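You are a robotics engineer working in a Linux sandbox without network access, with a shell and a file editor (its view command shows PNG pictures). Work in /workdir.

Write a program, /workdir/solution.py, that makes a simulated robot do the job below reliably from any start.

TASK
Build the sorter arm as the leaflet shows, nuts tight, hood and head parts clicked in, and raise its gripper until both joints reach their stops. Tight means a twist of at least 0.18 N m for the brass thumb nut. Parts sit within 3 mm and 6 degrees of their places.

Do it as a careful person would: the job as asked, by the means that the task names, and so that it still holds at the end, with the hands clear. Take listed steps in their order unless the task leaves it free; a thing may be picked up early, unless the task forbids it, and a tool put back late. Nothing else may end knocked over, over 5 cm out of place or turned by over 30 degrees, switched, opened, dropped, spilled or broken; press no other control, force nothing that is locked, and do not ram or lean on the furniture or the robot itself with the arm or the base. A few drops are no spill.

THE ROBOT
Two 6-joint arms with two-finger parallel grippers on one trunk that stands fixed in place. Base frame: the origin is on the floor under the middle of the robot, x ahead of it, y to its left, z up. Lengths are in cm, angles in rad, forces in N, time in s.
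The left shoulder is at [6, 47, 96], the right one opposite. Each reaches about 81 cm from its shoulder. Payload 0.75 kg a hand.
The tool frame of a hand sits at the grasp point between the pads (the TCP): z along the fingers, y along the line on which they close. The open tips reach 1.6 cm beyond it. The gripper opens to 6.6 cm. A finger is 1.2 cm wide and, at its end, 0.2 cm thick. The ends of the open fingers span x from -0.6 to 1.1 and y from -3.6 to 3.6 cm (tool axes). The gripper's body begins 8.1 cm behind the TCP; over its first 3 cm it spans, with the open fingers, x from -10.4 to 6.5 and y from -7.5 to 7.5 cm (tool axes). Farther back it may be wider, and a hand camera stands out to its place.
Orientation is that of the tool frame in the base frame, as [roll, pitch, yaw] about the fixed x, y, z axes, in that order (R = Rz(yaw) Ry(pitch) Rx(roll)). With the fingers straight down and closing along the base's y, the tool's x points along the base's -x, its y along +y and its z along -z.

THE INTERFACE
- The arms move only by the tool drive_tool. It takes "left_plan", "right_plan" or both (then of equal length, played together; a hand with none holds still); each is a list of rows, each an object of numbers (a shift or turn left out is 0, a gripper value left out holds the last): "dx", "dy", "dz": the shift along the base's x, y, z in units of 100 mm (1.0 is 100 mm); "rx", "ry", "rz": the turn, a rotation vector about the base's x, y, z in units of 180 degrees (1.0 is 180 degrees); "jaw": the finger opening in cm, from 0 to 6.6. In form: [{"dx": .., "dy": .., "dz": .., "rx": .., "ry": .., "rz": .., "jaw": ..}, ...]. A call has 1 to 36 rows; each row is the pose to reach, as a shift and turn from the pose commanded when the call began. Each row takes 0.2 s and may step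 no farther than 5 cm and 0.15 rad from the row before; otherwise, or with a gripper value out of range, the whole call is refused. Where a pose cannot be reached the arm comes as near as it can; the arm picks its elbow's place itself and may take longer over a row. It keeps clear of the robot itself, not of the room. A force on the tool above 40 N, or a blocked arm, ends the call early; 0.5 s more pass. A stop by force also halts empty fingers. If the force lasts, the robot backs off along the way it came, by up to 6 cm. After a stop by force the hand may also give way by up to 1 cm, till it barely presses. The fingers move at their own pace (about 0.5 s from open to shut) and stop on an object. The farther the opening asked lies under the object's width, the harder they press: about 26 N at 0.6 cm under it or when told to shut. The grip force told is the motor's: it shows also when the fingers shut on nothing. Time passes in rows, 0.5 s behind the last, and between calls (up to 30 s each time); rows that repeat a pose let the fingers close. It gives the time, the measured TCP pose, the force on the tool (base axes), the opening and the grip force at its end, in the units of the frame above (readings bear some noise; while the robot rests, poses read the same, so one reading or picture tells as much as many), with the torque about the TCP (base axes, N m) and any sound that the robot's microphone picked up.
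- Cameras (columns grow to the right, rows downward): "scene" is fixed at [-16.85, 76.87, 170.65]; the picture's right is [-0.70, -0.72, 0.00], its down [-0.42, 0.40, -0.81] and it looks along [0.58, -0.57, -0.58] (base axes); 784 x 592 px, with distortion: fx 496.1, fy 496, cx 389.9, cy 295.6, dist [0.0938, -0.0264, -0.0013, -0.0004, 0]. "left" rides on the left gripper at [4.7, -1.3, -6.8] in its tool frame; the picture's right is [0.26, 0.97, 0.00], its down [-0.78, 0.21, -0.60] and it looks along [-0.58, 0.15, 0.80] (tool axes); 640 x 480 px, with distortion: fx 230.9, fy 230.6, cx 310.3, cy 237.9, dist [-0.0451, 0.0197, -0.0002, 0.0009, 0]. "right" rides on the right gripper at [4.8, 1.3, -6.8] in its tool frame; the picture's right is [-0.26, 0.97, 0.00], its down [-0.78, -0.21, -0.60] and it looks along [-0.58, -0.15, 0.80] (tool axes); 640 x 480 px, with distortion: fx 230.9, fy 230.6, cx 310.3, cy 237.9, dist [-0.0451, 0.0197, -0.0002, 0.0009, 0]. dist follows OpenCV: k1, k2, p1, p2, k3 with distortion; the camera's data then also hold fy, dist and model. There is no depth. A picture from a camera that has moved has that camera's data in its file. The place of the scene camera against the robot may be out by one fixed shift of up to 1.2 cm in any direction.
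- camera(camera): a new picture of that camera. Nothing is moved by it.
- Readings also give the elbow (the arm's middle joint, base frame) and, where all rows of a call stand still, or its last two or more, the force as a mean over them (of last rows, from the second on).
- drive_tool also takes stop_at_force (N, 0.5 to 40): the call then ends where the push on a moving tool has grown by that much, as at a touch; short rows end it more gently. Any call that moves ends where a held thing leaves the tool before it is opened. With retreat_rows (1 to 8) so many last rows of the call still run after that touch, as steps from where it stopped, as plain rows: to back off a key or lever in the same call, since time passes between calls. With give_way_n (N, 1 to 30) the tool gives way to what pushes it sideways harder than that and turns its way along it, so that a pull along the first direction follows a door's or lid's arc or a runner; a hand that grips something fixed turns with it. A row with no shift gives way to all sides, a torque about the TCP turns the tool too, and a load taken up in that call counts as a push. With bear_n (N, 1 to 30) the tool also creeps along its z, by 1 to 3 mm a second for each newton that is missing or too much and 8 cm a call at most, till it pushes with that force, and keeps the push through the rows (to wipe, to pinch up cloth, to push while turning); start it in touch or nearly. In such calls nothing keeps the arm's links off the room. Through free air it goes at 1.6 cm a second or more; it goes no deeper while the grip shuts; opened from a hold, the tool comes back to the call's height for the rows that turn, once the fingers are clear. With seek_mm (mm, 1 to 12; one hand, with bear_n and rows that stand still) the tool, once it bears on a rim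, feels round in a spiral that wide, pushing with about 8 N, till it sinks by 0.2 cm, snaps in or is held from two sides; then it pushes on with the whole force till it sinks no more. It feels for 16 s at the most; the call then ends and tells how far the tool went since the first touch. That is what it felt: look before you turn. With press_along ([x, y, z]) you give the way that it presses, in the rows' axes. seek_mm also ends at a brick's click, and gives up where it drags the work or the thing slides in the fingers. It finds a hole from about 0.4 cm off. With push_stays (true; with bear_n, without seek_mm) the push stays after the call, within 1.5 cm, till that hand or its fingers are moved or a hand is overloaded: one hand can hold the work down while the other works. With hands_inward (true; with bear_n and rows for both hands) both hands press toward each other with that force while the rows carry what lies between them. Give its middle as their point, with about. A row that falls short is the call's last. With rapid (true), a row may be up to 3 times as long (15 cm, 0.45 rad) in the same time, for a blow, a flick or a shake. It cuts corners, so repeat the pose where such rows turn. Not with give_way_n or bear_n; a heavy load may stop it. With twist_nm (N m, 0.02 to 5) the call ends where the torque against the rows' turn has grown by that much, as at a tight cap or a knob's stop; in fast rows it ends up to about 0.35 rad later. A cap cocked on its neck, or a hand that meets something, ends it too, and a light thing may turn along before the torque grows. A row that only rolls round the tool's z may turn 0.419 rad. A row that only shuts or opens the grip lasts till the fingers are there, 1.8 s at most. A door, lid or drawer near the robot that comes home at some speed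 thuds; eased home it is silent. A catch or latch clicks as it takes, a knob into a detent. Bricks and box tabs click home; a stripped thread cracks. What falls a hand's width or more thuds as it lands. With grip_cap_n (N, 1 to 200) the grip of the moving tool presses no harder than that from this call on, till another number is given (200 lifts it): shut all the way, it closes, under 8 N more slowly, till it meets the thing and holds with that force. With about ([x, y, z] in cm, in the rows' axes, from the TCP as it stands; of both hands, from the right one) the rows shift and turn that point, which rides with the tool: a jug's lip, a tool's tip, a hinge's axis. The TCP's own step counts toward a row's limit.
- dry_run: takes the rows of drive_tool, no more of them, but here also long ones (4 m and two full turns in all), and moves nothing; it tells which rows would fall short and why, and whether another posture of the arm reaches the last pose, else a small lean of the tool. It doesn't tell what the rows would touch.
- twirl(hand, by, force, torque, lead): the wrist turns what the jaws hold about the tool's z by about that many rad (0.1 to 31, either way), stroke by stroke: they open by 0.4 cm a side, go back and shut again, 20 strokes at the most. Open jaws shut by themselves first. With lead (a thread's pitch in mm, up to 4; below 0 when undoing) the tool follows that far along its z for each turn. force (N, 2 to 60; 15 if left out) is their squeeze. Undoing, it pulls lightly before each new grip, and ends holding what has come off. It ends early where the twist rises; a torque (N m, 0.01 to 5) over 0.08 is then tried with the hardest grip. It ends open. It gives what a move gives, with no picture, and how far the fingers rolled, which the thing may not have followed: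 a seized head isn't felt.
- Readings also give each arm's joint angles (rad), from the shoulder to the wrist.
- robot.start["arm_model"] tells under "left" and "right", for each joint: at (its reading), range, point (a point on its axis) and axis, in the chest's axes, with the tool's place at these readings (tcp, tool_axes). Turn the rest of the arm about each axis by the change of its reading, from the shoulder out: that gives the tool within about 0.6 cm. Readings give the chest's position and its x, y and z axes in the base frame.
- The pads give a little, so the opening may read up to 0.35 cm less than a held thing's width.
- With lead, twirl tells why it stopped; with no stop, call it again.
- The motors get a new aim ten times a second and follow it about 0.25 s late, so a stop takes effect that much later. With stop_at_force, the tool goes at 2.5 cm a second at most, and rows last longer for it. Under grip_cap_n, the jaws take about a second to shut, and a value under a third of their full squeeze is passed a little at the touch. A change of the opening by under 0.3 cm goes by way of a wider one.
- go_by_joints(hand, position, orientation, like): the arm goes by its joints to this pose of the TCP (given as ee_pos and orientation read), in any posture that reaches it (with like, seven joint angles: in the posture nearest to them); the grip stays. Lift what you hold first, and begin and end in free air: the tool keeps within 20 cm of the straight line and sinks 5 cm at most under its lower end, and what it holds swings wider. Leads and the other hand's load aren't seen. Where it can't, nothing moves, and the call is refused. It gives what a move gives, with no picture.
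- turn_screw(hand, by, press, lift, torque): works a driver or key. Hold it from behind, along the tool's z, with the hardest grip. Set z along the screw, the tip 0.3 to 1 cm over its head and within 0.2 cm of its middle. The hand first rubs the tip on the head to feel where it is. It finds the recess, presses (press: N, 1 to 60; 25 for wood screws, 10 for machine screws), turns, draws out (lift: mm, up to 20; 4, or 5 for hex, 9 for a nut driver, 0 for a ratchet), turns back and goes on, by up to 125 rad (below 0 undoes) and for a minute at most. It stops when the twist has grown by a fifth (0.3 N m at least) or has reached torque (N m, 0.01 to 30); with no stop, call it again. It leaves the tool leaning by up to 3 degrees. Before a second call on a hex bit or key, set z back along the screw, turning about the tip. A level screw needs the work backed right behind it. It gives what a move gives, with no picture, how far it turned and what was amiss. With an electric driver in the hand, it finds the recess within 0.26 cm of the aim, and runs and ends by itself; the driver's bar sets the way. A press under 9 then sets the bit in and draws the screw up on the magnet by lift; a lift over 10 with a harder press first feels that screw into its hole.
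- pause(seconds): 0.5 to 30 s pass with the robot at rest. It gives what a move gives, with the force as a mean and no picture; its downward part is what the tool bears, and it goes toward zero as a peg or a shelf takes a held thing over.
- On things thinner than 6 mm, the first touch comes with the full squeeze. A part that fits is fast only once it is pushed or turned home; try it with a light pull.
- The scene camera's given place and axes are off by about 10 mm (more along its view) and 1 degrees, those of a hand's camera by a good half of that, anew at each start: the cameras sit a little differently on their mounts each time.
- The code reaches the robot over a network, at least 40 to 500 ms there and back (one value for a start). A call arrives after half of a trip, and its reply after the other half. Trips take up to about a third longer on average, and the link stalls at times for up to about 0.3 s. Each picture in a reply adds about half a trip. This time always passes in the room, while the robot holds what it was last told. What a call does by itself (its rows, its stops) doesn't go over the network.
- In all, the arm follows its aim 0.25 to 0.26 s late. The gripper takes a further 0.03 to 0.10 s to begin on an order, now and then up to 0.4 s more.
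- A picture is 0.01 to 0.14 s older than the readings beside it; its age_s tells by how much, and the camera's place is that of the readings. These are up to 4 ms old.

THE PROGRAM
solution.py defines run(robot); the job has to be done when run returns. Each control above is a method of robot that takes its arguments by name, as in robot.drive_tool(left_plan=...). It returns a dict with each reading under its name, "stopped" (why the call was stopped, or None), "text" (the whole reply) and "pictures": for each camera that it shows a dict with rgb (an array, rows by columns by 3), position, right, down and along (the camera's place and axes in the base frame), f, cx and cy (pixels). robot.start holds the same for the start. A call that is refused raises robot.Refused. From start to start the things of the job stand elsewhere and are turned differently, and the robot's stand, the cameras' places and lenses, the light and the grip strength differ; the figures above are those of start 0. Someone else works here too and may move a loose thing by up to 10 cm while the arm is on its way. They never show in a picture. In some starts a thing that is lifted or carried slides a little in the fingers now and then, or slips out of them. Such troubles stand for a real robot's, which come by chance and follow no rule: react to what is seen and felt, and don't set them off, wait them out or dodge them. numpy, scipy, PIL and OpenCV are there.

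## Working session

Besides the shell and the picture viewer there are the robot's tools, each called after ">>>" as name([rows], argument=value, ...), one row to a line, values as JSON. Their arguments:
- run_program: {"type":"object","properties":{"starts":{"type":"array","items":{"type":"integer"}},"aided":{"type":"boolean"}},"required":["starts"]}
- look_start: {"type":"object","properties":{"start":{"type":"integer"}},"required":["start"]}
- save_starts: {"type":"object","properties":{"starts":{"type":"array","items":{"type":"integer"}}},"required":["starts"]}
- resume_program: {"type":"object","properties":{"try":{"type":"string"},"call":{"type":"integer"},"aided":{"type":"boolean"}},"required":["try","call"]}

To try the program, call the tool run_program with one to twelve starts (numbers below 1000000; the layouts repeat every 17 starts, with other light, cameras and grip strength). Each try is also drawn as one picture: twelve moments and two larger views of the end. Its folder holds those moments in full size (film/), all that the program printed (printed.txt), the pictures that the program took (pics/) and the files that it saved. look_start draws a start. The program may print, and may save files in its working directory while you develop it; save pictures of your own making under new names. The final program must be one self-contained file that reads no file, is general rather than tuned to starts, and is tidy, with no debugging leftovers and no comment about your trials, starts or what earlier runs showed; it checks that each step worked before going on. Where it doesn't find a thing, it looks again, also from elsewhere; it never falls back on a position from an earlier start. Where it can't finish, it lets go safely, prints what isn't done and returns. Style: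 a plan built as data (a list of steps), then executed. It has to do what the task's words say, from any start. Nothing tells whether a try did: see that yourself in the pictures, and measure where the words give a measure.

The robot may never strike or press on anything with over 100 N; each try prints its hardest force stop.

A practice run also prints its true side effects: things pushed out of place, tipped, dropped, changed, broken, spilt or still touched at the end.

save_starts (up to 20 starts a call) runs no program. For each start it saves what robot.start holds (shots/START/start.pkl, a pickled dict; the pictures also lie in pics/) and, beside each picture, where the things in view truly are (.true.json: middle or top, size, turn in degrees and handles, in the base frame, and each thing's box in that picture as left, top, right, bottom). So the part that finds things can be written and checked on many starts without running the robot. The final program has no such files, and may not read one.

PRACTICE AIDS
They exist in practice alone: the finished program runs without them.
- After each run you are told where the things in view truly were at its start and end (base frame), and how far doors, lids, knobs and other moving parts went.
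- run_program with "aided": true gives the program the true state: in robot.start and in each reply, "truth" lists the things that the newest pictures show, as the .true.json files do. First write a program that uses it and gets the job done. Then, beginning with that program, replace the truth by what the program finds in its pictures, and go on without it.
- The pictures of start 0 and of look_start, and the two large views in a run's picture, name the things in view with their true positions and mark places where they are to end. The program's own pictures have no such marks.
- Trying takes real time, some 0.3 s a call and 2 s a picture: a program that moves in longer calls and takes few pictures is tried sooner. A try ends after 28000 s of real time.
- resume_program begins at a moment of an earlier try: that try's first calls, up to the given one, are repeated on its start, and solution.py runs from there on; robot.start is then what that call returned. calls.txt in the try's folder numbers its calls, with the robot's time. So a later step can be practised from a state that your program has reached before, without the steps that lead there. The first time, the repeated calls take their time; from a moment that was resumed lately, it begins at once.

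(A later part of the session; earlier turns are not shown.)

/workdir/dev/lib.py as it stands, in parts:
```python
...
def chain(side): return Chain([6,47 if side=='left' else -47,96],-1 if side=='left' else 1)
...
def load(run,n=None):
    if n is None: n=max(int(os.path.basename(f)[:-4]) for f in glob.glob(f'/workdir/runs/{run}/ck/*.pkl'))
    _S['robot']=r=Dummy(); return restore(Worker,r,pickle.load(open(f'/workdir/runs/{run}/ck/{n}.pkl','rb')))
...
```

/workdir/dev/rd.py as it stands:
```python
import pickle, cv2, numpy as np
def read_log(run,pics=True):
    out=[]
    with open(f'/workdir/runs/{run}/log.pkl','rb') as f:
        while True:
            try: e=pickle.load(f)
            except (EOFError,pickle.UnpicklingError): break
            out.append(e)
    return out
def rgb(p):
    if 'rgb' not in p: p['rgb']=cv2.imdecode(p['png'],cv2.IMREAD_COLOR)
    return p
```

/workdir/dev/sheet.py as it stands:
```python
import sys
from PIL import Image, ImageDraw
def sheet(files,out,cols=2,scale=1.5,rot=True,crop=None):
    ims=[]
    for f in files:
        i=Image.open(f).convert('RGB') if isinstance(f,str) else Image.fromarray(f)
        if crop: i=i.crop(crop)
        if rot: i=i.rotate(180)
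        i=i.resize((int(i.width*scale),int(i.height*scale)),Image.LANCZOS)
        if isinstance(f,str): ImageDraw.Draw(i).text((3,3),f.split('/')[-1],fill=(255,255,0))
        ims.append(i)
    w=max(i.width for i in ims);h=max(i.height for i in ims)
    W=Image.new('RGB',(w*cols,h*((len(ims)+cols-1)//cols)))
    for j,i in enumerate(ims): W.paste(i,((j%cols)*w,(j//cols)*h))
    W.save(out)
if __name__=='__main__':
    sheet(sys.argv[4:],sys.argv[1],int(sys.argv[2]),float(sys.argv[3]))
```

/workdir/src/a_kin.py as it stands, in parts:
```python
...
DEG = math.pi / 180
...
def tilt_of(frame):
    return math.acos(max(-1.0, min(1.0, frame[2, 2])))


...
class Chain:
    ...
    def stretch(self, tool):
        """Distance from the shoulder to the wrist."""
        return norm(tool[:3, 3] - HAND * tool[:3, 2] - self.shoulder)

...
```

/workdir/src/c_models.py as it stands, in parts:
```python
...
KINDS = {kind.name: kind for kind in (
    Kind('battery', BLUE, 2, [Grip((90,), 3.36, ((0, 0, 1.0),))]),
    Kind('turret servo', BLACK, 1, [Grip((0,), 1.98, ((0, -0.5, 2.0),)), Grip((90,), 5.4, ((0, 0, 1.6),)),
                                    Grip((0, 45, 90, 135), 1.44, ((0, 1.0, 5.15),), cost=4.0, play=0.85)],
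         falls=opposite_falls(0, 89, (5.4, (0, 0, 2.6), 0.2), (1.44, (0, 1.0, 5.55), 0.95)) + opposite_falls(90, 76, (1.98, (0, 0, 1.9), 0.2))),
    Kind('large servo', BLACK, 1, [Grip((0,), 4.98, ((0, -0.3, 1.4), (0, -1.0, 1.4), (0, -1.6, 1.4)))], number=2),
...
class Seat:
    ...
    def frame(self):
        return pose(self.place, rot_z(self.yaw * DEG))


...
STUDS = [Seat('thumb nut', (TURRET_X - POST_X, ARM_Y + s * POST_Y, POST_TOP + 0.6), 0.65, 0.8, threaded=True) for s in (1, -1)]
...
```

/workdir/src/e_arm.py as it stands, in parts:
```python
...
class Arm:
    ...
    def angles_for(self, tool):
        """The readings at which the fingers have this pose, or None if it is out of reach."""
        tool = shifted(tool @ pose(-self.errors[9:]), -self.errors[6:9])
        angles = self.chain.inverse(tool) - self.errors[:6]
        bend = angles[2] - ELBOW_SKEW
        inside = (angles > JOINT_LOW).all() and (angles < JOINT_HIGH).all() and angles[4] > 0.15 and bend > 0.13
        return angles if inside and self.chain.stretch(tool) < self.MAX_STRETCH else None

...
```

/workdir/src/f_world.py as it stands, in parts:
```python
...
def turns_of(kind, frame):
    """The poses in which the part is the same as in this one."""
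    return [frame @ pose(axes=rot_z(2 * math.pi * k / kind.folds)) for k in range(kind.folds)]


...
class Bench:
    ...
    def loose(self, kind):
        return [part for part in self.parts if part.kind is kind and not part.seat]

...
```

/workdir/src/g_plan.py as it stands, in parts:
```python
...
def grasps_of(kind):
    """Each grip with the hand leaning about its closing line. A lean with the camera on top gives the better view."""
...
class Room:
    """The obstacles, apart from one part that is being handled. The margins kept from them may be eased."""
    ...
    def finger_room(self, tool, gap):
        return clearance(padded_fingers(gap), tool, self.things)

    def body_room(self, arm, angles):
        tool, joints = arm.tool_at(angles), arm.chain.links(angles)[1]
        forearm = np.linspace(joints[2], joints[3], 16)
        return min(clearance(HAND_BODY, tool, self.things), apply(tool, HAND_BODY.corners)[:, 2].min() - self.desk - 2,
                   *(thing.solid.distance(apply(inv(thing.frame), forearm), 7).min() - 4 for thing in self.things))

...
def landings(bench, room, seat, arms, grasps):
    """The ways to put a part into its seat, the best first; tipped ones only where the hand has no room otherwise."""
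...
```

>>> run_program(starts=[306,310,312,313,315,316,322,321,338,319,311,219], aided=true)

```text
start 306: the program ran to its end; ended at 1265 s after 777 calls; force stops 0; side effects: none; picture: runs/033_start306/film.png
truly, at the start (base frame, cm): sorter arm base middle [51.5, 11.1, 81.4], turned -90.0 degrees; large servo middle [45.1, 55.2, 76.6], turned 104.0 degrees; large servo middle [45.8, 37.2, 76.6], turned 84.0 degrees; servo strap middle [59.1, 49.5, 76.5], turned -90.0 degrees; turret servo middle [46.5, -15.0, 78.4], turned -90.0 degrees; servo board middle [58.9, -39.1, 76.5], turned 91.0 degrees; battery pack middle [47.6, -21.9, 76.4], turned 89.0 degrees; brass thumb nut middle [54.2, 36.1, 76.1], turned -117.0 degrees; board hood middle [57.3, -25.5, 76.9], turned -90.0 degrees; wrist servo middle [43.1, -42.4, 76.6], turned -125.0 degrees; wrist camera middle [53.3, -32.9, 77.6], turned -11.0 degrees; claw gripper middle [44.5, -33.9, 76.5], turned -95.0 degrees; upper arm middle [52.5, 15.2, 89.7], turned to -0.0 degrees (shut 0.0, open 30.0); forearm middle [52.5, 3.2, 87.8], turned to -0.0 degrees (shut 0.0, open 25.0); cream head tray middle [51.5, -24.5, 75.6], turned -90.0 degrees; grey servo tray middle [51.5, 45.5, 75.6], turned -90.0 degrees
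truly, at the end (base frame, cm): sorter arm base middle [50.9, 11.1, 81.4], turned -88.0 degrees; large servo middle [46.9, 19.7, 83.5], turned -88.0 degrees; servo strap middle [57.5, 20.0, 85.1], turned -88.0 degrees; large servo middle [56.4, 20.0, 83.5], turned 92.0 degrees; servo strap middle [45.9, 19.7, 85.1], turned -88.0 degrees; servo board middle [45.1, 8.7, 78.8], turned -88.0 degrees; battery pack middle [45.4, -0.8, 78.1], turned 92.0 degrees; board hood middle [45.0, 8.7, 78.6], turned -88.0 degrees; wrist servo middle [52.2, 3.8, 101.2], turned -87.0 degrees; wrist camera middle [52.2, 2.6, 103.9], turned -87.0 degrees; claw gripper middle [52.4, -1.1, 107.4], turned -88.0 degrees; upper arm middle [51.7, 17.8, 91.5], turned to 30.0 degrees (shut 0.0, open 30.0); grey servo tray middle [51.5, 45.5, 75.6], turned -90.0 degrees; forearm middle [52.1, 6.4, 99.8], turned to 25.0 degrees (shut 0.0, open 25.0); cream head tray middle [51.5, -24.5, 75.6], turned -90.0 degrees
truly, parts that move: upper arm turns from 0 (shut) to 30 (open) degrees: -0 at the start, -0 to 30 on the way, 30 at the end; forearm turns from 0 (shut) to 25 (open) degrees: -0 at the start, -0 to 25 on the way, 25 at the end; controller power button slides from 0 (shut) to 2 (open) mm: -0 at the start, -0 to -0 on the way, -0 at the end
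thumb nut 1 on its stud: the left arm does not reach
thumb nut 1 on its stud: the left arm does not reach
servo board on its pins: the servo board lies tilted
wrist camera in its place: the right arm does not reach
wrist camera in its place: the wrist camera does not go into its place

start 310: the program ran to its end; ended at 1166 s after 694 calls; force stops 0; side effects: none; picture: runs/033_start310/film.png
truly, at the start (base frame, cm): sorter arm base middle [41.5, 6.0, 81.4], turned -90.0 degrees; large servo middle [35.8, 49.3, 76.6], turned -90.0 degrees; servo strap middle [43.2, 47.1, 76.5], turned -90.0 degrees; large servo middle [34.2, 38.1, 76.6], turned 87.0 degrees; servo strap middle [48.2, 47.2, 76.5], turned -90.0 degrees; turret servo middle [33.3, -20.4, 78.4], turned -176.0 degrees; servo board middle [45.4, -17.6, 76.9], turned 141.0 degrees; battery pack middle [39.7, -29.7, 76.4], turned -90.0 degrees; brass thumb nut middle [45.3, 36.3, 76.1], turned -117.0 degrees; brass thumb nut middle [48.6, 31.3, 76.2], turned 84.0 degrees; board hood middle [39.6, -49.1, 76.5], turned -48.0 degrees; wrist camera middle [47.0, -46.0, 77.2], turned 105.0 degrees; claw gripper middle [45.6, -30.2, 76.5], turned -96.0 degrees; upper arm middle [42.5, 10.2, 89.7], turned to -0.0 degrees (shut 0.0, open 30.0); forearm middle [42.5, -1.8, 87.8], turned to -0.0 degrees (shut 0.0, open 25.0); vented controller lid middle [60.9, 27.8, 78.4], turned -61.0 degrees
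truly, at the end (base frame, cm): sorter arm base middle [41.4, 6.1, 81.4], turned -90.0 degrees; large servo middle [47.2, 14.9, 83.5], turned 90.0 degrees; servo strap middle [48.1, 14.9, 85.1], turned -90.0 degrees; large servo middle [37.6, 14.8, 83.5], turned -89.0 degrees; servo strap middle [36.5, 14.8, 85.1], turned -89.0 degrees; turret servo middle [41.3, 21.4, 80.1], turned -90.0 degrees; servo board middle [35.4, 3.9, 78.8], turned -90.0 degrees; battery pack middle [35.5, -5.7, 78.1], turned -90.0 degrees; brass thumb nut middle [48.1, 20.1, 86.1], turned -35.0 degrees; brass thumb nut middle [36.5, 20.0, 86.1], turned 172.0 degrees; board hood middle [35.4, 3.8, 78.6], turned -90.0 degrees; wrist servo middle [42.4, -1.3, 101.2], turned -90.0 degrees; wrist camera middle [42.5, -2.4, 103.9], turned -90.0 degrees; claw gripper middle [42.5, -6.2, 107.4], turned -89.0 degrees; grey servo tray middle [41.4, 41.3, 75.6], turned -93.0 degrees; upper arm middle [42.3, 12.8, 91.5], turned to 30.0 degrees (shut 0.0, open 30.0)
truly, parts that move: upper arm turns from 0 (shut) to 30 (open) degrees: -0 at the start, -0 to 30 on the way, 30 at the end; forearm turns from 0 (shut) to 25 (open) degrees: -0 at the start, -0 to 25 on the way, 25 at the end; controller power button slides from 0 (shut) to 2 (open) mm: -0 at the start, -0 to -0 on the way, -0 at the end

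start 312: the program ran to its end; ended at 1913 s after 991 calls; force stops 0; side effects: none; picture: runs/033_start312/film.png
truly, at the start (base frame, cm): sorter arm base middle [41.5, 11.0, 81.4], turned -90.0 degrees; large servo middle [36.7, 50.3, 76.6], turned -91.0 degrees; servo strap middle [44.0, 48.0, 76.5], turned -91.0 degrees; large servo middle [38.5, 36.1, 76.6], turned 10.0 degrees; servo strap middle [49.0, 47.9, 76.5], turned -91.0 degrees; turret servo middle [38.9, -15.6, 78.4], turned -178.0 degrees; servo board middle [32.5, -35.9, 76.6], turned -88.0 degrees; battery pack middle [34.2, -23.6, 76.4], turned -91.0 degrees; brass thumb nut middle [42.4, 58.0, 75.9], turned -31.0 degrees; brass thumb nut middle [36.3, 43.4, 76.1], turned 148.0 degrees; board hood middle [46.5, -25.8, 76.9], turned -91.0 degrees; wrist servo middle [33.2, -15.0, 77.0], turned 47.0 degrees; wrist camera middle [37.1, -44.3, 77.2], turned -132.0 degrees; claw gripper middle [52.7, -41.6, 76.1], turned 38.0 degrees; upper arm middle [42.5, 15.2, 89.7], turned to -0.0 degrees (shut 0.0, open 30.0); forearm middle [42.5, 3.2, 87.8], turned to -0.0 degrees (shut 0.0, open 25.0)
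truly, at the end (base frame, cm): sorter arm base middle [41.4, 11.1, 81.4], turned -90.0 degrees; servo strap middle [48.3, 19.8, 85.1], turned -90.0 degrees; large servo middle [37.7, 19.8, 83.5], turned -90.0 degrees; servo strap middle [36.6, 19.8, 85.1], turned -90.0 degrees; servo board middle [35.5, 8.9, 78.8], turned -90.0 degrees; battery pack middle [35.5, -0.7, 78.1], turned -90.0 degrees; board hood middle [35.4, 8.8, 78.6], turned -90.0 degrees; wrist servo middle [42.5, 3.7, 101.2], turned -89.0 degrees; wrist camera middle [42.5, 2.6, 103.9], turned -90.0 degrees; claw gripper middle [42.5, -1.2, 107.4], turned -90.0 degrees; upper arm middle [42.4, 17.8, 91.5], turned to 30.0 degrees (shut 0.0, open 30.0); grey servo tray middle [41.4, 44.1, 75.6], turned -91.0 degrees; cream head tray middle [40.8, -24.7, 75.6], turned -91.0 degrees; forearm middle [42.5, 6.4, 99.8], turned to 25.0 degrees (shut 0.0, open 25.0); short five-millimetre bolt middle [55.2, 54.1, 75.3], turned -50.0 degrees
truly, parts that move: upper arm turns from 0 (shut) to 30 (open) degrees: -0 at the start, -0 to 30 on the way, 30 at the end; forearm turns from 0 (shut) to 25 (open) degrees: -0 at the start, -0 to 25 on the way, 25 at the end; controller power button slides from 0 (shut) to 2 (open) mm: -0 at the start, -0 to -0 on the way, -0 at the end
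thumb nut 1 on its stud: the thumb nut lies tilted
thumb nut 2 on its stud: the thumb nut slipped out of the fingers
thumb nut 2 on its stud: the thumb nut lies tilted

start 313: the program ran to its end; ended at 1274 s after 762 calls; force stops 0; side effects: none; picture: runs/033_start313/film.png
truly, at the start (base frame, cm): sorter arm base middle [41.5, 6.0, 81.4], turned -90.0 degrees; large servo middle [34.3, 49.0, 76.6], turned -121.0 degrees; servo strap middle [43.6, 47.8, 76.5], turned -95.0 degrees; large servo middle [34.5, 39.6, 76.6], turned 85.0 degrees; servo strap middle [48.5, 47.3, 76.5], turned -95.0 degrees; turret servo middle [38.3, -20.0, 78.4], turned -10.0 degrees; servo board middle [41.6, -44.3, 75.8], turned 7.0 degrees; battery pack middle [34.6, -28.1, 76.4], turned -89.0 degrees; brass thumb nut middle [39.9, 37.8, 76.1], turned 83.0 degrees; brass thumb nut middle [47.1, 31.9, 76.2], turned 105.0 degrees; board hood middle [46.6, -27.2, 76.9], turned 48.0 degrees; wrist servo middle [49.9, -18.9, 77.0], turned -179.0 degrees; wrist camera middle [48.2, -50.5, 77.2], turned 165.0 degrees; claw gripper middle [36.3, -37.2, 76.5], turned 151.0 degrees; upper arm middle [42.5, 10.2, 89.7], turned to -0.0 degrees (shut 0.0, open 30.0); forearm middle [42.5, -1.8, 87.8], turned to -0.0 degrees (shut 0.0, open 25.0)
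truly, at the end (base frame, cm): sorter arm base middle [41.4, 6.1, 81.4], turned -89.0 degrees; large servo middle [37.5, 14.8, 83.5], turned -89.0 degrees; servo strap middle [48.1, 14.9, 85.1], turned -90.0 degrees; large servo middle [47.1, 14.9, 83.5], turned 91.0 degrees; servo strap middle [36.5, 14.8, 85.1], turned -89.0 degrees; turret servo middle [41.2, 21.4, 80.1], turned -90.0 degrees; servo board middle [35.4, 3.9, 78.8], turned -89.0 degrees; battery pack middle [35.4, -5.7, 78.1], turned -89.0 degrees; brass thumb nut middle [48.0, 20.1, 86.1], turned 160.0 degrees; brass thumb nut middle [36.4, 20.0, 86.1], turned -166.0 degrees; board hood middle [35.4, 3.8, 78.6], turned 90.0 degrees; wrist servo middle [42.4, -1.3, 101.2], turned -90.0 degrees; wrist camera middle [42.4, -2.4, 103.9], turned -89.0 degrees; claw gripper middle [42.5, -6.2, 107.4], turned -89.0 degrees; grey servo tray middle [40.8, 43.1, 75.6], turned -96.0 degrees; upper arm middle [42.3, 12.8, 91.5], turned to 30.0 degrees (shut 0.0, open 30.0)
truly, parts that move: upper arm turns from 0 (shut) to 30 (open) degrees: -0 at the start, -0 to 30 on the way, 30 at the end; forearm turns from 0 (shut) to 25 (open) degrees: -0 at the start, -0 to 25 on the way, 25 at the end; controller power button slides from 0 (shut) to 2 (open) mm: -0 at the start, -0 to -0 on the way, -0 at the end

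start 315: the program ran to its end; ended at 1019 s after 392 calls; force stops 0; side effects: none; picture: runs/033_start315/film.png
truly, at the start (base frame, cm): sorter arm base middle [41.5, 1.0, 81.4], turned -90.0 degrees; large servo middle [36.9, 39.9, 76.6], turned 76.0 degrees; servo strap middle [44.1, 39.5, 76.5], turned -90.0 degrees; large servo middle [34.6, 30.4, 76.6], turned -176.0 degrees; servo strap middle [49.1, 39.5, 76.5], turned -90.0 degrees; turret servo middle [36.5, -25.0, 78.4], turned -90.0 degrees; servo board middle [44.0, -24.0, 77.0], turned -37.0 degrees; battery pack middle [37.2, -33.1, 76.4], turned -15.0 degrees; brass thumb nut middle [27.5, -0.9, 75.7], turned -146.0 degrees; brass thumb nut middle [29.6, 36.4, 75.7], turned 99.0 degrees; board hood middle [47.3, -35.5, 76.9], turned -90.0 degrees; wrist servo middle [42.2, -52.1, 76.6], turned 132.0 degrees; wrist camera middle [48.1, -56.1, 77.2], turned 95.0 degrees; claw gripper middle [38.7, -42.6, 76.5], turned -90.0 degrees; forearm middle [42.5, -6.8, 87.8], turned to -0.0 degrees (shut 0.0, open 25.0); upper arm middle [42.5, 5.2, 89.7], turned to -0.0 degrees (shut 0.0, open 30.0)
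truly, at the end (base frame, cm): sorter arm base middle [41.4, 1.1, 81.4], turned -90.0 degrees; large servo middle [47.2, 9.9, 83.5], turned 90.0 degrees; servo strap middle [36.6, 9.7, 85.1], turned 90.0 degrees; large servo middle [37.6, 9.8, 83.5], turned -89.0 degrees; servo strap middle [48.2, 9.8, 85.1], turned 90.0 degrees; turret servo middle [41.3, 16.4, 80.1], turned -90.0 degrees; servo board middle [44.0, -24.0, 77.0], turned -37.0 degrees; battery pack middle [35.4, -10.7, 78.1], turned 90.0 degrees; brass thumb nut middle [27.5, -0.9, 75.7], turned -146.0 degrees; brass thumb nut middle [48.1, 15.1, 86.1], turned -160.0 degrees; board hood middle [47.3, -35.5, 76.9], turned -90.0 degrees; wrist servo middle [42.2, -52.1, 76.6], turned 132.0 degrees; wrist camera middle [48.1, -56.1, 77.2], turned 95.0 degrees; claw gripper middle [38.7, -42.6, 76.5], turned -90.0 degrees; upper arm middle [42.4, 5.2, 89.7], turned to -0.0 degrees (shut 0.0, open 30.0); vented controller lid middle [60.9, 22.8, 78.4], turned -61.0 degrees
truly, parts that move: forearm turns from 0 (shut) to 25 (open) degrees: -0 at the start, -0 to -0 on the way, -0 at the end; upper arm turns from 0 (shut) to 30 (open) degrees: -0 at the start, -0 to -0 on the way, -0 at the end; controller power button slides from 0 (shut) to 2 (open) mm: -0 at the start, -0 to -0 on the way, -0 at the end
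large servo 1 in its cradle: the large servo lies tilted
large servo 2 in its cradle: the large servo lies tilted
large servo 2 in its cradle: the large servo is not where it was
thumb nut 2 on its stud: no hand can take the thumb nut
thumb nut 2 on its stud: no hand can take the thumb nut
thumb nut 2 on its stud: no hand can take the thumb nut
thumb nut 2 on its stud: no hand can take the thumb nut
thumb nut 2 on its stud: no hand can take the thumb nut
thumb nut 2 on its stud: no hand can take the thumb nut
thumb nut 2 on its stud: no hand can take the thumb nut
thumb nut 2 on its stud: no hand can take the thumb nut
thumb nut 2 on its stud: no hand can take the thumb nut
thumb nut 2 on its stud: no hand can take the thumb nut
thumb nut 2 on its stud: no hand can take the thumb nut
thumb nut 2 on its stud: no hand can take the thumb nut

start 316: the program ran to its end; ended at 1442 s after 781 calls; force stops 0; side effects: none; picture: runs/033_start316/film.png
truly, at the start (base frame, cm): sorter arm base middle [46.5, 6.1, 81.4], turned -90.0 degrees; large servo middle [39.9, 46.4, 76.6], turned -88.0 degrees; servo strap middle [47.4, 44.4, 76.5], turned -88.0 degrees; large servo middle [38.4, 33.1, 76.6], turned 145.0 degrees; servo strap middle [52.4, 44.5, 76.5], turned -88.0 degrees; turret servo middle [49.7, -28.6, 78.4], turned 118.0 degrees; servo board middle [52.0, -21.3, 77.0], turned -90.0 degrees; battery pack middle [39.9, -28.5, 76.4], turned -90.0 degrees; brass thumb nut middle [46.8, 32.4, 76.1], turned -88.0 degrees; brass thumb nut middle [53.3, 30.8, 76.1], turned -134.0 degrees; board hood middle [43.2, -38.1, 76.9], turned 31.0 degrees; wrist servo middle [33.7, -37.0, 76.6], turned 4.0 degrees; wrist camera middle [33.3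, -29.5, 77.2], turned -171.0 degrees; claw gripper middle [55.3, -49.0, 76.1], turned -29.0 degrees; forearm middle [47.5, -1.8, 87.8], turned to -0.0 degrees (shut 0.0, open 25.0); upper arm middle [47.5, 10.2, 89.7], turned to -0.0 degrees (shut 0.0, open 30.0)
truly, at the end (base frame, cm): sorter arm base middle [46.4, 6.1, 81.4], turned -90.0 degrees; large servo middle [52.1, 14.9, 83.5], turned 90.0 degrees; servo strap middle [53.1, 14.9, 85.1], turned 91.0 degrees; large servo middle [42.6, 14.8, 83.5], turned -89.0 degrees; servo strap middle [41.5, 14.8, 85.1], turned 90.0 degrees; servo board middle [40.4, 3.8, 78.8], turned -89.0 degrees; battery pack middle [40.4, -5.7, 78.1], turned -90.0 degrees; board hood middle [40.4, 3.8, 78.6], turned -90.0 degrees; wrist camera middle [47.4, -2.4, 103.9], turned -89.0 degrees; claw gripper middle [47.5, -6.2, 107.4], turned -89.0 degrees; grey servo tray middle [44.9, 40.3, 75.6], turned -88.0 degrees; upper arm middle [47.3, 12.8, 91.5], turned to 30.0 degrees (shut 0.0, open 30.0); cream head tray middle [46.5, -29.5, 75.6], turned -90.0 degrees; forearm middle [47.4, 1.4, 99.8], turned to 25.0 degrees (shut 0.0, open 25.0)
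truly, parts that move: forearm turns from 0 (shut) to 25 (open) degrees: -0 at the start, -0 to 25 on the way, 25 at the end; upper arm turns from 0 (shut) to 30 (open) degrees: -0 at the start, -0 to 30 on the way, 30 at the end; controller power button slides from 0 (shut) to 2 (open) mm: -0 at the start, -0 to -0 on the way, -0 at the end

start 322: the program ran to its end; ended at 1723 s after 1063 calls; force stops 1, the hardest at 41 N; side effects: none; picture: runs/033_start322/film.png
truly, at the start (base frame, cm): sorter arm base middle [36.5, 6.0, 81.4], turned -90.0 degrees; large servo middle [39.4, 32.8, 76.6], turned -12.0 degrees; servo strap middle [39.1, 44.5, 76.5], turned -90.0 degrees; large servo middle [30.9, 35.5, 76.6], turned 90.0 degrees; servo strap middle [44.1, 44.5, 76.5], turned -90.0 degrees; turret servo middle [31.6, -18.6, 78.4], turned -114.0 degrees; servo board middle [43.8, -18.6, 76.9], turned 0.0 degrees; battery pack middle [29.9, -28.5, 76.4], turned -90.0 degrees; brass thumb nut middle [30.0, 56.2, 75.7], turned 150.0 degrees; brass thumb nut middle [23.5, 44.1, 75.7], turned 134.0 degrees; board hood middle [38.4, -31.7, 76.9], turned 52.0 degrees; wrist servo middle [24.8, -15.9, 76.6], turned -26.0 degrees; wrist camera middle [39.5, -50.4, 77.2], turned 111.0 degrees; claw gripper middle [29.7, -42.4, 76.5], turned -108.0 degrees; forearm middle [37.5, -1.8, 87.8], turned to -0.0 degrees (shut 0.0, open 25.0); upper arm middle [37.5, 10.2, 89.7], turned to -0.0 degrees (shut 0.0, open 30.0)
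truly, at the end (base frame, cm): sorter arm base middle [36.2, 6.2, 81.4], turned -89.0 degrees; large servo middle [32.3, 14.9, 83.5], turned -89.0 degrees; servo strap middle [42.8, 15.1, 85.1], turned 91.0 degrees; large servo middle [41.8, 15.1, 83.5], turned 91.0 degrees; servo strap middle [31.3, 14.9, 85.1], turned 91.0 degrees; turret servo middle [35.9, 21.5, 80.1], turned -89.0 degrees; servo board middle [30.2, 3.9, 78.8], turned -89.0 degrees; battery pack middle [30.5, -5.6, 78.1], turned -89.0 degrees; brass thumb nut middle [42.7, 20.3, 86.1], turned -163.0 degrees; brass thumb nut middle [31.1, 20.1, 86.1], turned -161.0 degrees; board hood middle [30.2, 3.9, 78.6], turned -89.0 degrees; wrist servo middle [37.3, -1.1, 101.2], turned -87.0 degrees; wrist camera middle [37.3, -2.3, 103.9], turned -89.0 degrees; claw gripper middle [37.4, -6.0, 107.4], turned -88.0 degrees; grey servo tray middle [36.5, 40.5, 75.6], turned -90.0 degrees; upper arm middle [37.0, 12.9, 91.5], turned to 30.0 degrees (shut 0.0, open 30.0)
truly, parts that move: forearm turns from 0 (shut) to 25 (open) degrees: -0 at the start, -0 to 25 on the way, 25 at the end; upper arm turns from 0 (shut) to 30 (open) degrees: -0 at the start, -0 to 30 on the way, 30 at the end; controller power button slides from 0 (shut) to 2 (open) mm: -0 at the start, -0 to -0 on the way, -0 at the end
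large servo 2 in its cradle: the large servo lies tilted
large servo 2 in its cradle: the large servo is not where it was
wrist servo clicked in: the wrist servo does not click in
wrist servo clicked in: the wrist servo does not click in
wrist servo clicked in: the base is not where it was

start 321: the program ran to its end; ended at 1577 s after 737 calls; force stops 0; side effects: arm hood is still touched; picture: runs/033_start321/film.png
truly, at the start (base frame, cm): sorter arm base middle [35.4, 5.2, 81.4], turned 83.0 degrees; large servo middle [32.0, 41.6, 76.6], turned -112.0 degrees; servo strap middle [38.3, 43.6, 76.5], turned -89.0 degrees; large servo middle [28.5, 29.9, 76.6], turned 83.0 degrees; servo strap middle [43.3, 43.7, 76.5], turned -89.0 degrees; turret servo middle [35.4, -20.6, 78.4], turned -146.0 degrees; servo board middle [43.7, -20.3, 77.0], turned -52.0 degrees; battery pack middle [28.6, -48.0, 76.0], turned -33.0 degrees; brass thumb nut middle [33.7, 53.7, 75.9], turned -99.0 degrees; brass thumb nut middle [44.5, 29.7, 76.1], turned 41.0 degrees; board hood middle [42.3, -30.5, 76.9], turned -90.0 degrees; wrist servo middle [29.1, -23.2, 77.0], turned 134.0 degrees; wrist camera middle [35.9, -27.7, 77.6], turned -21.0 degrees; claw gripper middle [41.9, -45.0, 76.1], turned 14.0 degrees; upper arm middle [33.9, 1.2, 89.7], turned to -0.0 degrees (shut 0.0, open 30.0); forearm middle [35.4, 13.1, 87.8], turned to -0.0 degrees (shut 0.0, open 25.0)
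truly, at the end (base frame, cm): sorter arm base middle [35.2, 5.1, 81.4], turned 82.0 degrees; large servo middle [28.3, -2.9, 83.5], turned -98.0 degrees; servo strap middle [27.3, -2.8, 85.1], turned -98.0 degrees; turret servo middle [33.2, -10.0, 80.1], turned 83.0 degrees; servo board middle [41.4, 6.5, 78.8], turned 82.0 degrees; battery pack middle [42.7, 16.0, 78.1], turned 83.0 degrees; brass thumb nut middle [26.6, -7.8, 86.1], turned 63.0 degrees; board hood middle [29.9, 14.3, 82.0], turned -158.0 degrees; wrist servo middle [29.1, -23.2, 77.0], turned 134.0 degrees; wrist camera middle [35.9, -27.7, 77.6], turned -21.0 degrees; claw gripper middle [41.9, -45.0, 76.1], turned 14.0 degrees; forearm middle [35.2, 13.0, 87.8], turned to -0.0 degrees (shut 0.0, open 25.0); upper arm middle [33.7, 1.1, 89.7], turned to -0.0 degrees (shut 0.0, open 30.0); grey servo tray middle [35.8, 39.5, 75.6], turned -89.0 degrees; vented controller lid middle [55.9, 27.8, 78.4], turned -61.0 degrees; black controller box middle [56.6, 28.1, 76.6], turned -69.0 degrees
truly, parts that move: upper arm turns from 0 (shut) to 30 (open) degrees: -0 at the start, -0 to -0 on the way, -0 at the end; forearm turns from 0 (shut) to 25 (open) degrees: -0 at the start, -0 to 0.1 on the way, -0 at the end; controller power button slides from 0 (shut) to 2 (open) mm: -0 at the start, -0 to -0 on the way, -0 at the end
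battery in its bay: the base is not where it was
thumb nut 1 on its stud: the thumb nut lies tilted
hood in its place: the base is not where it was
hood in its place: no free way for the right arm
hood in its place: no free way for the right arm
hood in its place: no free way for the right arm
hood in its place: no free way for the right arm
hood in its place: no free way for the right arm
hood in its place: no free way for the right arm
hood in its place: no free way for the right arm
hood in its place: no free way for the right arm
hood in its place: no free way for the right arm
hood in its place: no free way for the right arm
hood in its place: no free way for the right arm

start 338: the program ran to its end; ended at 1881 s after 926 calls; force stops 0; side effects: none; picture: runs/033_start338/film.png
truly, at the start (base frame, cm): sorter arm base middle [35.4, 5.2, 81.4], turned 83.0 degrees; large servo middle [32.0, 41.6, 76.6], turned -112.0 degrees; servo strap middle [38.3, 43.6, 76.5], turned -89.0 degrees; large servo middle [28.5, 29.9, 76.6], turned 83.0 degrees; servo strap middle [43.3, 43.7, 76.5], turned -89.0 degrees; turret servo middle [35.4, -20.6, 78.4], turned -146.0 degrees; servo board middle [43.7, -20.3, 77.0], turned -52.0 degrees; battery pack middle [28.6, -47.9, 76.0], turned -33.0 degrees; brass thumb nut middle [33.7, 53.7, 75.9], turned -99.0 degrees; brass thumb nut middle [44.4, 29.7, 76.1], turned 41.0 degrees; board hood middle [42.3, -30.5, 76.9], turned -90.0 degrees; wrist servo middle [29.1, -23.2, 77.0], turned 134.0 degrees; wrist camera middle [35.9, -27.7, 77.6], turned -21.0 degrees; claw gripper middle [42.0, -45.0, 76.1], turned 14.0 degrees; forearm middle [35.4, 13.1, 87.8], turned to -0.0 degrees (shut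 0.0, open 25.0); upper arm middle [33.9, 1.2, 89.7], turned to -0.0 degrees (shut 0.0, open 30.0)
truly, at the end (base frame, cm): sorter arm base middle [35.4, 5.1, 81.4], turned 83.0 degrees; large servo middle [38.1, -4.1, 83.5], turned 83.0 degrees; servo strap middle [27.6, -2.7, 85.1], turned -97.0 degrees; large servo middle [28.6, -2.9, 83.5], turned -97.0 degrees; servo strap middle [39.1, -4.3, 85.1], turned 83.0 degrees; turret servo middle [33.5, -10.1, 80.1], turned 84.0 degrees; servo board middle [41.7, 6.5, 78.8], turned 83.0 degrees; battery pack middle [42.8, 16.0, 78.1], turned 83.0 degrees; brass thumb nut middle [38.4, -9.4, 86.1], turned -86.0 degrees; brass thumb nut middle [26.9, -7.9, 86.1], turned 122.0 degrees; board hood middle [41.6, 6.5, 78.6], turned 83.0 degrees; wrist servo middle [35.3, 12.5, 101.2], turned 83.0 degrees; wrist camera middle [35.5, 13.7, 103.9], turned 83.0 degrees; claw gripper middle [35.9, 17.4, 107.4], turned 83.0 degrees; forearm middle [35.0, 9.9, 99.8], turned to 25.0 degrees (shut 0.0, open 25.0); grey servo tray middle [35.8, 39.5, 75.6], turned -89.0 degrees
truly, parts that move: forearm turns from 0 (shut) to 25 (open) degrees: -0 at the start, -0 to 25 on the way, 25 at the end; upper arm turns from 0 (shut) to 30 (open) degrees: -0 at the start, -0 to 30 on the way, 30 at the end; controller power button slides from 0 (shut) to 2 (open) mm: -0 at the start, -0 to -0 on the way, -0 at the end
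battery in its bay: the base is not where it was
thumb nut 2 on its stud: the thumb nut lies tilted
hood in its place: the base is not where it was

start 319: the program ran to its end; ended at 1093 s after 660 calls; force stops 0; side effects: none; picture: runs/033_start319/film.png
truly, at the start (base frame, cm): sorter arm base middle [41.5, 11.1, 81.4], turned -90.0 degrees; large servo middle [34.6, 51.1, 76.6], turned 70.0 degrees; servo strap middle [43.7, 49.8, 76.5], turned -95.0 degrees; large servo middle [34.8, 41.5, 76.6], turned 85.0 degrees; servo strap middle [48.7, 49.4, 76.5], turned -95.0 degrees; turret servo middle [37.0, -14.2, 78.4], turned -161.0 degrees; servo board middle [43.4, -13.7, 77.0], turned -121.0 degrees; battery pack middle [34.2, -23.5, 76.4], turned -89.0 degrees; brass thumb nut middle [28.7, 14.5, 75.7], turned 164.0 degrees; brass thumb nut middle [37.5, 34.6, 76.2], turned 46.0 degrees; board hood middle [46.6, -25.3, 76.9], turned -89.0 degrees; wrist servo middle [45.3, -42.9, 76.6], turned 130.0 degrees; wrist camera middle [47.9, -35.5, 77.6], turned -177.0 degrees; claw gripper middle [39.0, -34.9, 76.5], turned -13.0 degrees; upper arm middle [42.5, 15.2, 89.7], turned to -0.0 degrees (shut 0.0, open 30.0); forearm middle [42.5, 3.2, 87.8], turned to -0.0 degrees (shut 0.0, open 25.0)
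truly, at the end (base frame, cm): sorter arm base middle [41.4, 11.1, 81.4], turned -90.0 degrees; large servo middle [37.6, 19.8, 83.5], turned -90.0 degrees; servo strap middle [48.2, 19.9, 85.1], turned -90.0 degrees; large servo middle [47.2, 19.9, 83.5], turned 90.0 degrees; servo strap middle [36.5, 19.8, 85.1], turned -89.0 degrees; turret servo middle [41.3, 26.4, 80.1], turned -90.0 degrees; servo board middle [35.4, 8.9, 78.8], turned -90.0 degrees; battery pack middle [35.5, -0.7, 78.1], turned -90.0 degrees; brass thumb nut middle [36.5, 25.0, 86.1], turned 176.0 degrees; brass thumb nut middle [48.1, 25.1, 86.1], turned 163.0 degrees; board hood middle [35.4, 8.8, 78.6], turned -90.0 degrees; wrist servo middle [42.4, 3.7, 101.2], turned -89.0 degrees; wrist camera middle [42.5, 2.6, 103.9], turned -90.0 degrees; claw gripper middle [42.5, -1.2, 107.4], turned -90.0 degrees; upper arm middle [42.4, 17.8, 91.5], turned to 30.0 degrees (shut 0.0, open 30.0); grey servo tray middle [40.8, 46.0, 75.6], turned -95.0 degrees
truly, parts that move: upper arm turns from 0 (shut) to 30 (open) degrees: -0 at the start, -0 to 30 on the way, 30 at the end; forearm turns from 0 (shut) to 25 (open) degrees: -0 at the start, -0 to 25 on the way, 25 at the end; controller power button slides from 0 (shut) to 2 (open) mm: -0 at the start, -0 to -0 on the way, -0 at the end

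start 311: the program ran to its end; ended at 1457 s after 850 calls; force stops 0; side effects: none; picture: runs/033_start311/film.png
truly, at the start (base frame, cm): sorter arm base middle [51.5, 1.0, 81.4], turned -90.0 degrees; large servo middle [43.9, 43.9, 76.6], turned 150.0 degrees; servo strap middle [53.0, 41.6, 76.5], turned -91.0 degrees; large servo middle [44.8, 32.6, 76.6], turned 89.0 degrees; servo strap middle [58.0, 41.5, 76.5], turned -91.0 degrees; turret servo middle [45.2, -30.1, 78.4], turned 11.0 degrees; servo board middle [55.5, -25.4, 77.0], turned 148.0 degrees; battery pack middle [43.7, -54.3, 76.0], turned -20.0 degrees; brass thumb nut middle [46.6, 26.0, 76.2], turned -34.0 degrees; brass thumb nut middle [38.8, 18.3, 75.7], turned 110.0 degrees; board hood middle [54.1, -34.5, 76.9], turned 116.0 degrees; wrist servo middle [39.4, -25.5, 76.6], turned -84.0 degrees; wrist camera middle [42.7, -43.0, 77.6], turned -109.0 degrees; claw gripper middle [44.4, -37.6, 76.5], turned 178.0 degrees; upper arm middle [52.5, 5.2, 89.7], turned to -0.0 degrees (shut 0.0, open 30.0); forearm middle [52.5, -6.8, 87.8], turned to -0.0 degrees (shut 0.0, open 25.0)
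truly, at the end (base frame, cm): sorter arm base middle [51.2, 1.1, 81.4], turned -89.0 degrees; large servo middle [47.4, 9.8, 83.5], turned -89.0 degrees; servo strap middle [57.9, 9.9, 85.1], turned 91.0 degrees; large servo middle [56.8, 10.0, 83.5], turned 91.0 degrees; servo strap middle [46.4, 9.7, 85.1], turned 91.0 degrees; turret servo middle [51.0, 16.4, 80.1], turned -89.0 degrees; servo board middle [45.2, -1.2, 78.8], turned -89.0 degrees; battery pack middle [45.4, -10.8, 78.1], turned 91.0 degrees; brass thumb nut middle [57.8, 15.2, 86.1], turned 107.0 degrees; brass thumb nut middle [46.2, 15.0, 86.1], turned -116.0 degrees; board hood middle [45.3, -1.2, 78.6], turned -90.0 degrees; wrist servo middle [52.3, -6.3, 101.2], turned -88.0 degrees; wrist camera middle [52.4, -7.4, 103.9], turned -89.0 degrees; claw gripper middle [52.4, -11.2, 107.4], turned -89.0 degrees; grey servo tray middle [50.4, 37.6, 75.6], turned -90.0 degrees; cream head tray middle [51.4, -34.5, 75.6], turned -90.0 degrees
truly, parts that move: upper arm turns from 0 (shut) to 30 (open) degrees: -0 at the start, -0 to 30 on the way, 30 at the end; forearm turns from 0 (shut) to 25 (open) degrees: -0 at the start, -0 to 25 on the way, 25 at the end; controller power button slides from 0 (shut) to 2 (open) mm: -0 at the start, -0 to -0 on the way, -0 at the end
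large servo 1 in its cradle: the large servo does not go into its place
large servo 1 in its cradle: the large servo does not go into its place

start 219: the program ran to its end; ended at 1890 s after 915 calls; force stops 0; side effects: none; picture: runs/033_start219/film.png
truly, at the start (base frame, cm): sorter arm base middle [35.4, 5.2, 81.4], turned 83.0 degrees; large servo middle [32.0, 41.6, 76.6], turned -112.0 degrees; servo strap middle [38.3, 43.6, 76.5], turned -89.0 degrees; large servo middle [28.5, 29.9, 76.6], turned 83.0 degrees; servo strap middle [43.3, 43.7, 76.5], turned -89.0 degrees; turret servo middle [35.4, -20.6, 78.4], turned -146.0 degrees; servo board middle [43.7, -20.3, 77.0], turned -52.0 degrees; battery pack middle [28.6, -48.0, 76.0], turned -33.0 degrees; brass thumb nut middle [33.7, 53.7, 75.9], turned -99.0 degrees; brass thumb nut middle [44.5, 29.7, 76.1], turned 41.0 degrees; board hood middle [42.3, -30.5, 76.9], turned -90.0 degrees; wrist servo middle [29.1, -23.2, 77.0], turned 134.0 degrees; wrist camera middle [35.9, -27.7, 77.6], turned -21.0 degrees; claw gripper middle [41.9, -45.0, 76.1], turned 14.0 degrees; upper arm middle [33.9, 1.2, 89.7], turned to -0.0 degrees (shut 0.0, open 30.0); forearm middle [35.4, 13.1, 87.8], turned to -0.0 degrees (shut 0.0, open 25.0)
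truly, at the end (base frame, cm): sorter arm base middle [35.3, 5.0, 81.4], turned 83.0 degrees; large servo middle [38.0, -4.1, 83.5], turned 83.0 degrees; servo strap middle [27.5, -2.7, 85.1], turned -97.0 degrees; large servo middle [28.4, -2.9, 83.5], turned -97.0 degrees; servo strap middle [39.0, -4.3, 85.1], turned 82.0 degrees; turret servo middle [33.3, -10.1, 80.1], turned 83.0 degrees; servo board middle [41.6, 6.4, 78.8], turned 83.0 degrees; battery pack middle [42.8, 15.9, 78.1], turned 83.0 degrees; brass thumb nut middle [38.3, -9.4, 86.1], turned -136.0 degrees; brass thumb nut middle [26.8, -7.9, 86.1], turned 78.0 degrees; board hood middle [41.6, 6.5, 78.6], turned 83.0 degrees; wrist servo middle [35.3, 12.5, 101.2], turned 83.0 degrees; wrist camera middle [35.4, 13.6, 103.9], turned 82.0 degrees; claw gripper middle [35.9, 17.4, 107.4], turned 82.0 degrees; forearm middle [34.9, 9.8, 99.8], turned to 25.0 degrees (shut 0.0, open 25.0); grey servo tray middle [35.8, 39.5, 75.6], turned -89.0 degrees
truly, parts that move: upper arm turns from 0 (shut) to 30 (open) degrees: -0 at the start, -0 to 30 on the way, 30 at the end; forearm turns from 0 (shut) to 25 (open) degrees: -0 at the start, -0 to 25 on the way, 25 at the end; controller power button slides from 0 (shut) to 2 (open) mm: -0 at the start, -0 to -0 on the way, -0 at the end
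battery in its bay: the base is not where it was
large servo 1 in its cradle: the large servo slipped out of the fingers
thumb nut 1 on its stud: the thumb nut lies tilted
hood in its place: the base is not where it was
```

```bash
cd /workdir; cd dev; python chk.py 033; cd ..; grep -v "roll\|shut\|tight " runs/033_start315/notes.txt | cut -c1-200 | awk '$1<20 || $1>360' | head -50
```

```text
033_start219 916 FIN troubles 4 snaps 4 joints [1. 1.] base moved 0.2 | 
033_start306 778 FIN troubles 5 snaps 4 joints [1. 1.] base moved 0.6 | 
033_start310 695 FIN troubles 0 snaps 4 joints [1. 1.] base moved 0.1 | 
033_start311 851 FIN troubles 2 snaps 4 joints [1. 1.] base moved 0.3 | 
033_start312 992 FIN troubles 3 snaps 4 joints [1. 1.] base moved 0.1 | 
033_start313 763 FIN troubles 0 snaps 4 joints [1. 1.] base moved 0.1 | 
033_start315 393 no troubles 15 snaps 0 joints [-0. -0.] base moved 0.1 | thumb nut MISSING ; servo board MISSING ; hood MISSING ; wrist servo MISSING ; wrist camera MISSING ; claw MISSING
033_start316 782 FIN troubles 0 snaps 4 joints [1. 1.] base moved 0.1 | 
033_start319 661 FIN troubles 0 snaps 4 joints [1. 1.] base moved 0.1 | 
033_start321 738 no troubles 14 snaps 0 joints [-0. -0.] base moved 0.2 | hood MISSING ; wrist servo MISSING ; wrist camera MISSING ; claw MISSING
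033_start322 1064 FIN troubles 5 snaps 4 joints [1. 1.] base moved 0.4 | 
033_start338 927 FIN troubles 3 snaps 4 joints [1. 1.] base moved 0.1 | 
6 MARK 1 step
371  done 0.73 [-0.4 -0.6 -0.0|0.1 -0.0 1.0] T[0.0 -1.2 -0.5|t0 2.0]
381 MARK 10 step
381 TROUBLE thumb nut 2 on its stud no hand can take the thumb nut
381 MARK 10 trouble
382 TROUBLE thumb nut 2 on its stud no hand can take the thumb nut
382 MARK 10 trouble
383 TROUBLE thumb nut 2 on its stud no hand can take the thumb nut
383 MARK 10 trouble
384 TROUBLE thumb nut 2 on its stud no hand can take the thumb nut
384 MARK 10 trouble
385 TROUBLE thumb nut 2 on its stud no hand can take the thumb nut
385 MARK 10 trouble
386 TROUBLE thumb nut 2 on its stud no hand can take the thumb nut
386 MARK 10 trouble
387 TROUBLE thumb nut 2 on its stud no hand can take the thumb nut
387 MARK 10 trouble
388 TROUBLE thumb nut 2 on its stud no hand can take the thumb nut
388 MARK 10 trouble
389 TROUBLE thumb nut 2 on its stud no hand can take the thumb nut
389 MARK 10 trouble
390 TROUBLE thumb nut 2 on its stud no hand can take the thumb nut
390 MARK 10 trouble
391 TROUBLE thumb nut 2 on its stud no hand can take the thumb nut
391 MARK 10 trouble
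392 TROUBLE thumb nut 2 on its stud no hand can take the thumb nut
392 MARK 10 trouble
392 GAVE UP thumb nut 2 on its stud
```

```bash
cd /workdir && grep -v "roll\|shut\|tight " runs/033_start321/notes.txt | cut -c1-200 | awk '$1>660' | head -70
```

```text
662  turn 0.81 0.66 85.19 50.45 0.65
665  at 0.73 [-0.6 0.1 -4.6|0.3 -0.1 -0.2]
671  at 0.71 [-0.1 1.1 -0.1|-0.4 -0.2 -0.2]
671  turn 0.71 0.62 54.27 35.15 0.59
674  held 0.72 [0.2 -0.1 0.0|0.0 -0.0 0.2] -0.08
676   see 0.70 0.82 [1.9 -1.9 20.9|-0.2 0.3 -0.3] T[1.5 -2.5 20.5|t1 0.0] F1
680   see 0.70 0.76 [-1.1 0.2 11.6|-0.0 0.1 0.4] T[-1.7 -1.0 10.5|t0 0.0] F1
683   touch 0.69 0.83 [1.4 -0.7 0.1|-0.3 -0.2 -0.2] T[0.4 -1.7 -0.5|t0 0.0] F10
686 servo board left 90/15 3.84 
691  turn 0.81 0.59 68.44 35.81 0.66
695  at 0.74 [-0.5 0.1 -0.9|-0.0 0.0 -0.1]
695  turn 0.74 0.60 64.96 41.38 0.56
698  held 0.83 [0.0 0.2 -0.3|-0.0 -0.0 0.1] -0.12
698 MARK 12 held
701   see 0.69 0.80 [-1.0 -3.4 21.8|0.1 0.2 0.1] T[-1.0 -2.6 23.0|t0 1.0] F-2
703   see 0.77 0.82 [-0.4 -0.0 8.8|0.2 -0.0 -0.1] T[-0.4 0.6 10.0|t0 1.0] F1
706   touch 0.64 0.81 [-0.6 0.3 -1.3|0.1 -0.0 -0.4] T[-0.4 0.6 0.0|t0 0.0] F6
710  done 0.89 [-0.6 0.1 -1.1|0.1 0.1 -0.1] T[-0.4 0.6 0.0|t0 0.0]
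710 MARK 13 step
710 hood right -0/20 9.52 relay
719  at 0.99 [1.1 0.7 0.4|0.1 0.1 -0.3]
722  held 0.92 [-0.4 0.1 0.2|-0.1 0.0 0.2] -0.07
726 TROUBLE hood in its place the base is not where it was
726 MARK 13 trouble
727 TROUBLE hood in its place no free way for the right arm
727 MARK 13 trouble
728 TROUBLE hood in its place no free way for the right arm
728 MARK 13 trouble
729 TROUBLE hood in its place no free way for the right arm
729 MARK 13 trouble
730 TROUBLE hood in its place no free way for the right arm
730 MARK 13 trouble
731 TROUBLE hood in its place no free way for the right arm
731 MARK 13 trouble
732 TROUBLE hood in its place no free way for the right arm
732 MARK 13 trouble
733 TROUBLE hood in its place no free way for the right arm
733 MARK 13 trouble
734 TROUBLE hood in its place no free way for the right arm
734 MARK 13 trouble
735 TROUBLE hood in its place no free way for the right arm
735 MARK 13 trouble
736 TROUBLE hood in its place no free way for the right arm
736 MARK 13 trouble
737 TROUBLE hood in its place no free way for the right arm
737 MARK 13 trouble
737 GAVE UP hood in its place
```

```bash
cd /workdir/dev; cat > t11.py <<'E'
from lib import *
b=load('033_start315',381)
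for p in b.parts: print(p.kind.name,p.frame[:3,3],bool(p.seat),tilt_of(p.frame)/DEG)
p=b.loose(KINDS['thumb nut'])[0]
room=Room(b,p)
print(len(landings(b,room,STUDS[1],b.arms,grasps_of(p.kind))))
for arm in b.arms:
  for g in grasps_of(p.kind)[:1]:
      for turn in turns_of(p.kind,p.frame)[::4]:
        tool=turn@g.tool; a=arm.angles_for(tool)
        print(arm.side,g.lean,'%.1f'%arm.chain.stretch(tool), a is not None and 'body %.1f finger %.2f %.2f'%(room.body_room(arm,a),room.finger_room(tool,g.wide),room.finger_room(tool,g.loose)))
E
python t11.py; head -12 ../runs/033_start315/notes.txt; grep -n "stock" ../runs/033*/notes.txt
```

```text
hood [ 47.45 -36.06  74.81] False 0.6110803447674934
large servo [47.67  9.54 82.3 ] True 0.0961139603092349
claw [ 38.52 -40.79  75.49] False 0.251281685312151
battery [ 35.39 -11.04  77.09] True 0.09611395950153723
strap [36.6   9.44 84.86] True 0.09611396416949879
thumb nut [48.23 14.83 85.45] True 0.09611396791979432
turret servo [41.46 16.12 77.11] True 0.09611395935744092
strap [48.28  9.44 84.85] True 0.09611396332388107
wrist servo [ 41.88 -52.52  75.14] False 1.1854903322974553
wrist camera [ 47.54 -56.17  75.27] False 0.6498011198381601
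servo board [ 44.17 -24.32  75.84] False 3.256174195227527
large servo [37.28  9.54 82.31] True 0.09611396247447135
thumb nut [ 41.5  -14.24  80.46] False 90.02122610730181
108
left 0 74.7 False
left 0 74.7 False
left 0 74.7 False
left 0 74.7 False
left 0 74.7 False
left 0 74.7 False
left 0 74.7 False
left 0 74.7 False
left 0 74.7 False
right 0 71.9 False
right 0 71.9 False
right 0 71.9 False
right 0 71.9 False
right 0 71.9 False
right 0 71.9 False
right 0 71.9 False
right 0 71.9 False
right 0 71.9 False
6 MARK 1 step
22 stock 12 strap
38 stock 12 strap
38 MARK 2 step
38 turret servo right -0/20 6.45 relay
43  turn 0.54 0.27 19.10 -21.49 0.78
46  at 0.55 [-0.9 -0.1 -0.2|0.1 -0.4 0.3]
46  turn 0.55 0.26 21.78 -25.36 0.79
49  held 0.73 [0.6 -0.2 -0.6|-0.6 -2.8 -0.6] -0.11
51   see 0.79 0.63 [1.5 -1.3 15.1|2.9 2.2 -0.2] T[2.1 -2.0 19.0|t2 -0.0] F1
54   see 0.73 0.63 [-0.1 0.4 9.0|0.0 -0.2 -0.4] T[-1.9 1.0 13.0|t2 -0.0] F1
57   touch 0.76 0.66 [-0.1 -0.4 -1.2|-0.1 -0.2 0.1] T[-1.9 -0.0 2.0|t2 -0.0] F4
../runs/033_start219/notes.txt:2:22 stock 13
../runs/033_start306/notes.txt:2:22 stock 13
../runs/033_start310/notes.txt:2:22 stock 13
../runs/033_start311/notes.txt:2:22 stock 13
../runs/033_start312/notes.txt:2:22 stock 13 hood claw
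../runs/033_start312/notes.txt:303:576 stock 13 hood claw
../runs/033_start313/notes.txt:2:22 stock 13
../runs/033_start315/notes.txt:2:22 stock 12 strap
../runs/033_start315/notes.txt:3:38 stock 12 strap
../runs/033_start316/notes.txt:2:22 stock 13
../runs/033_start319/notes.txt:2:22 stock 13
../runs/033_start321/notes.txt:2:22 stock 13
../runs/033_start322/notes.txt:2:22 stock 13
../runs/033_start338/notes.txt:2:22 stock 13
```

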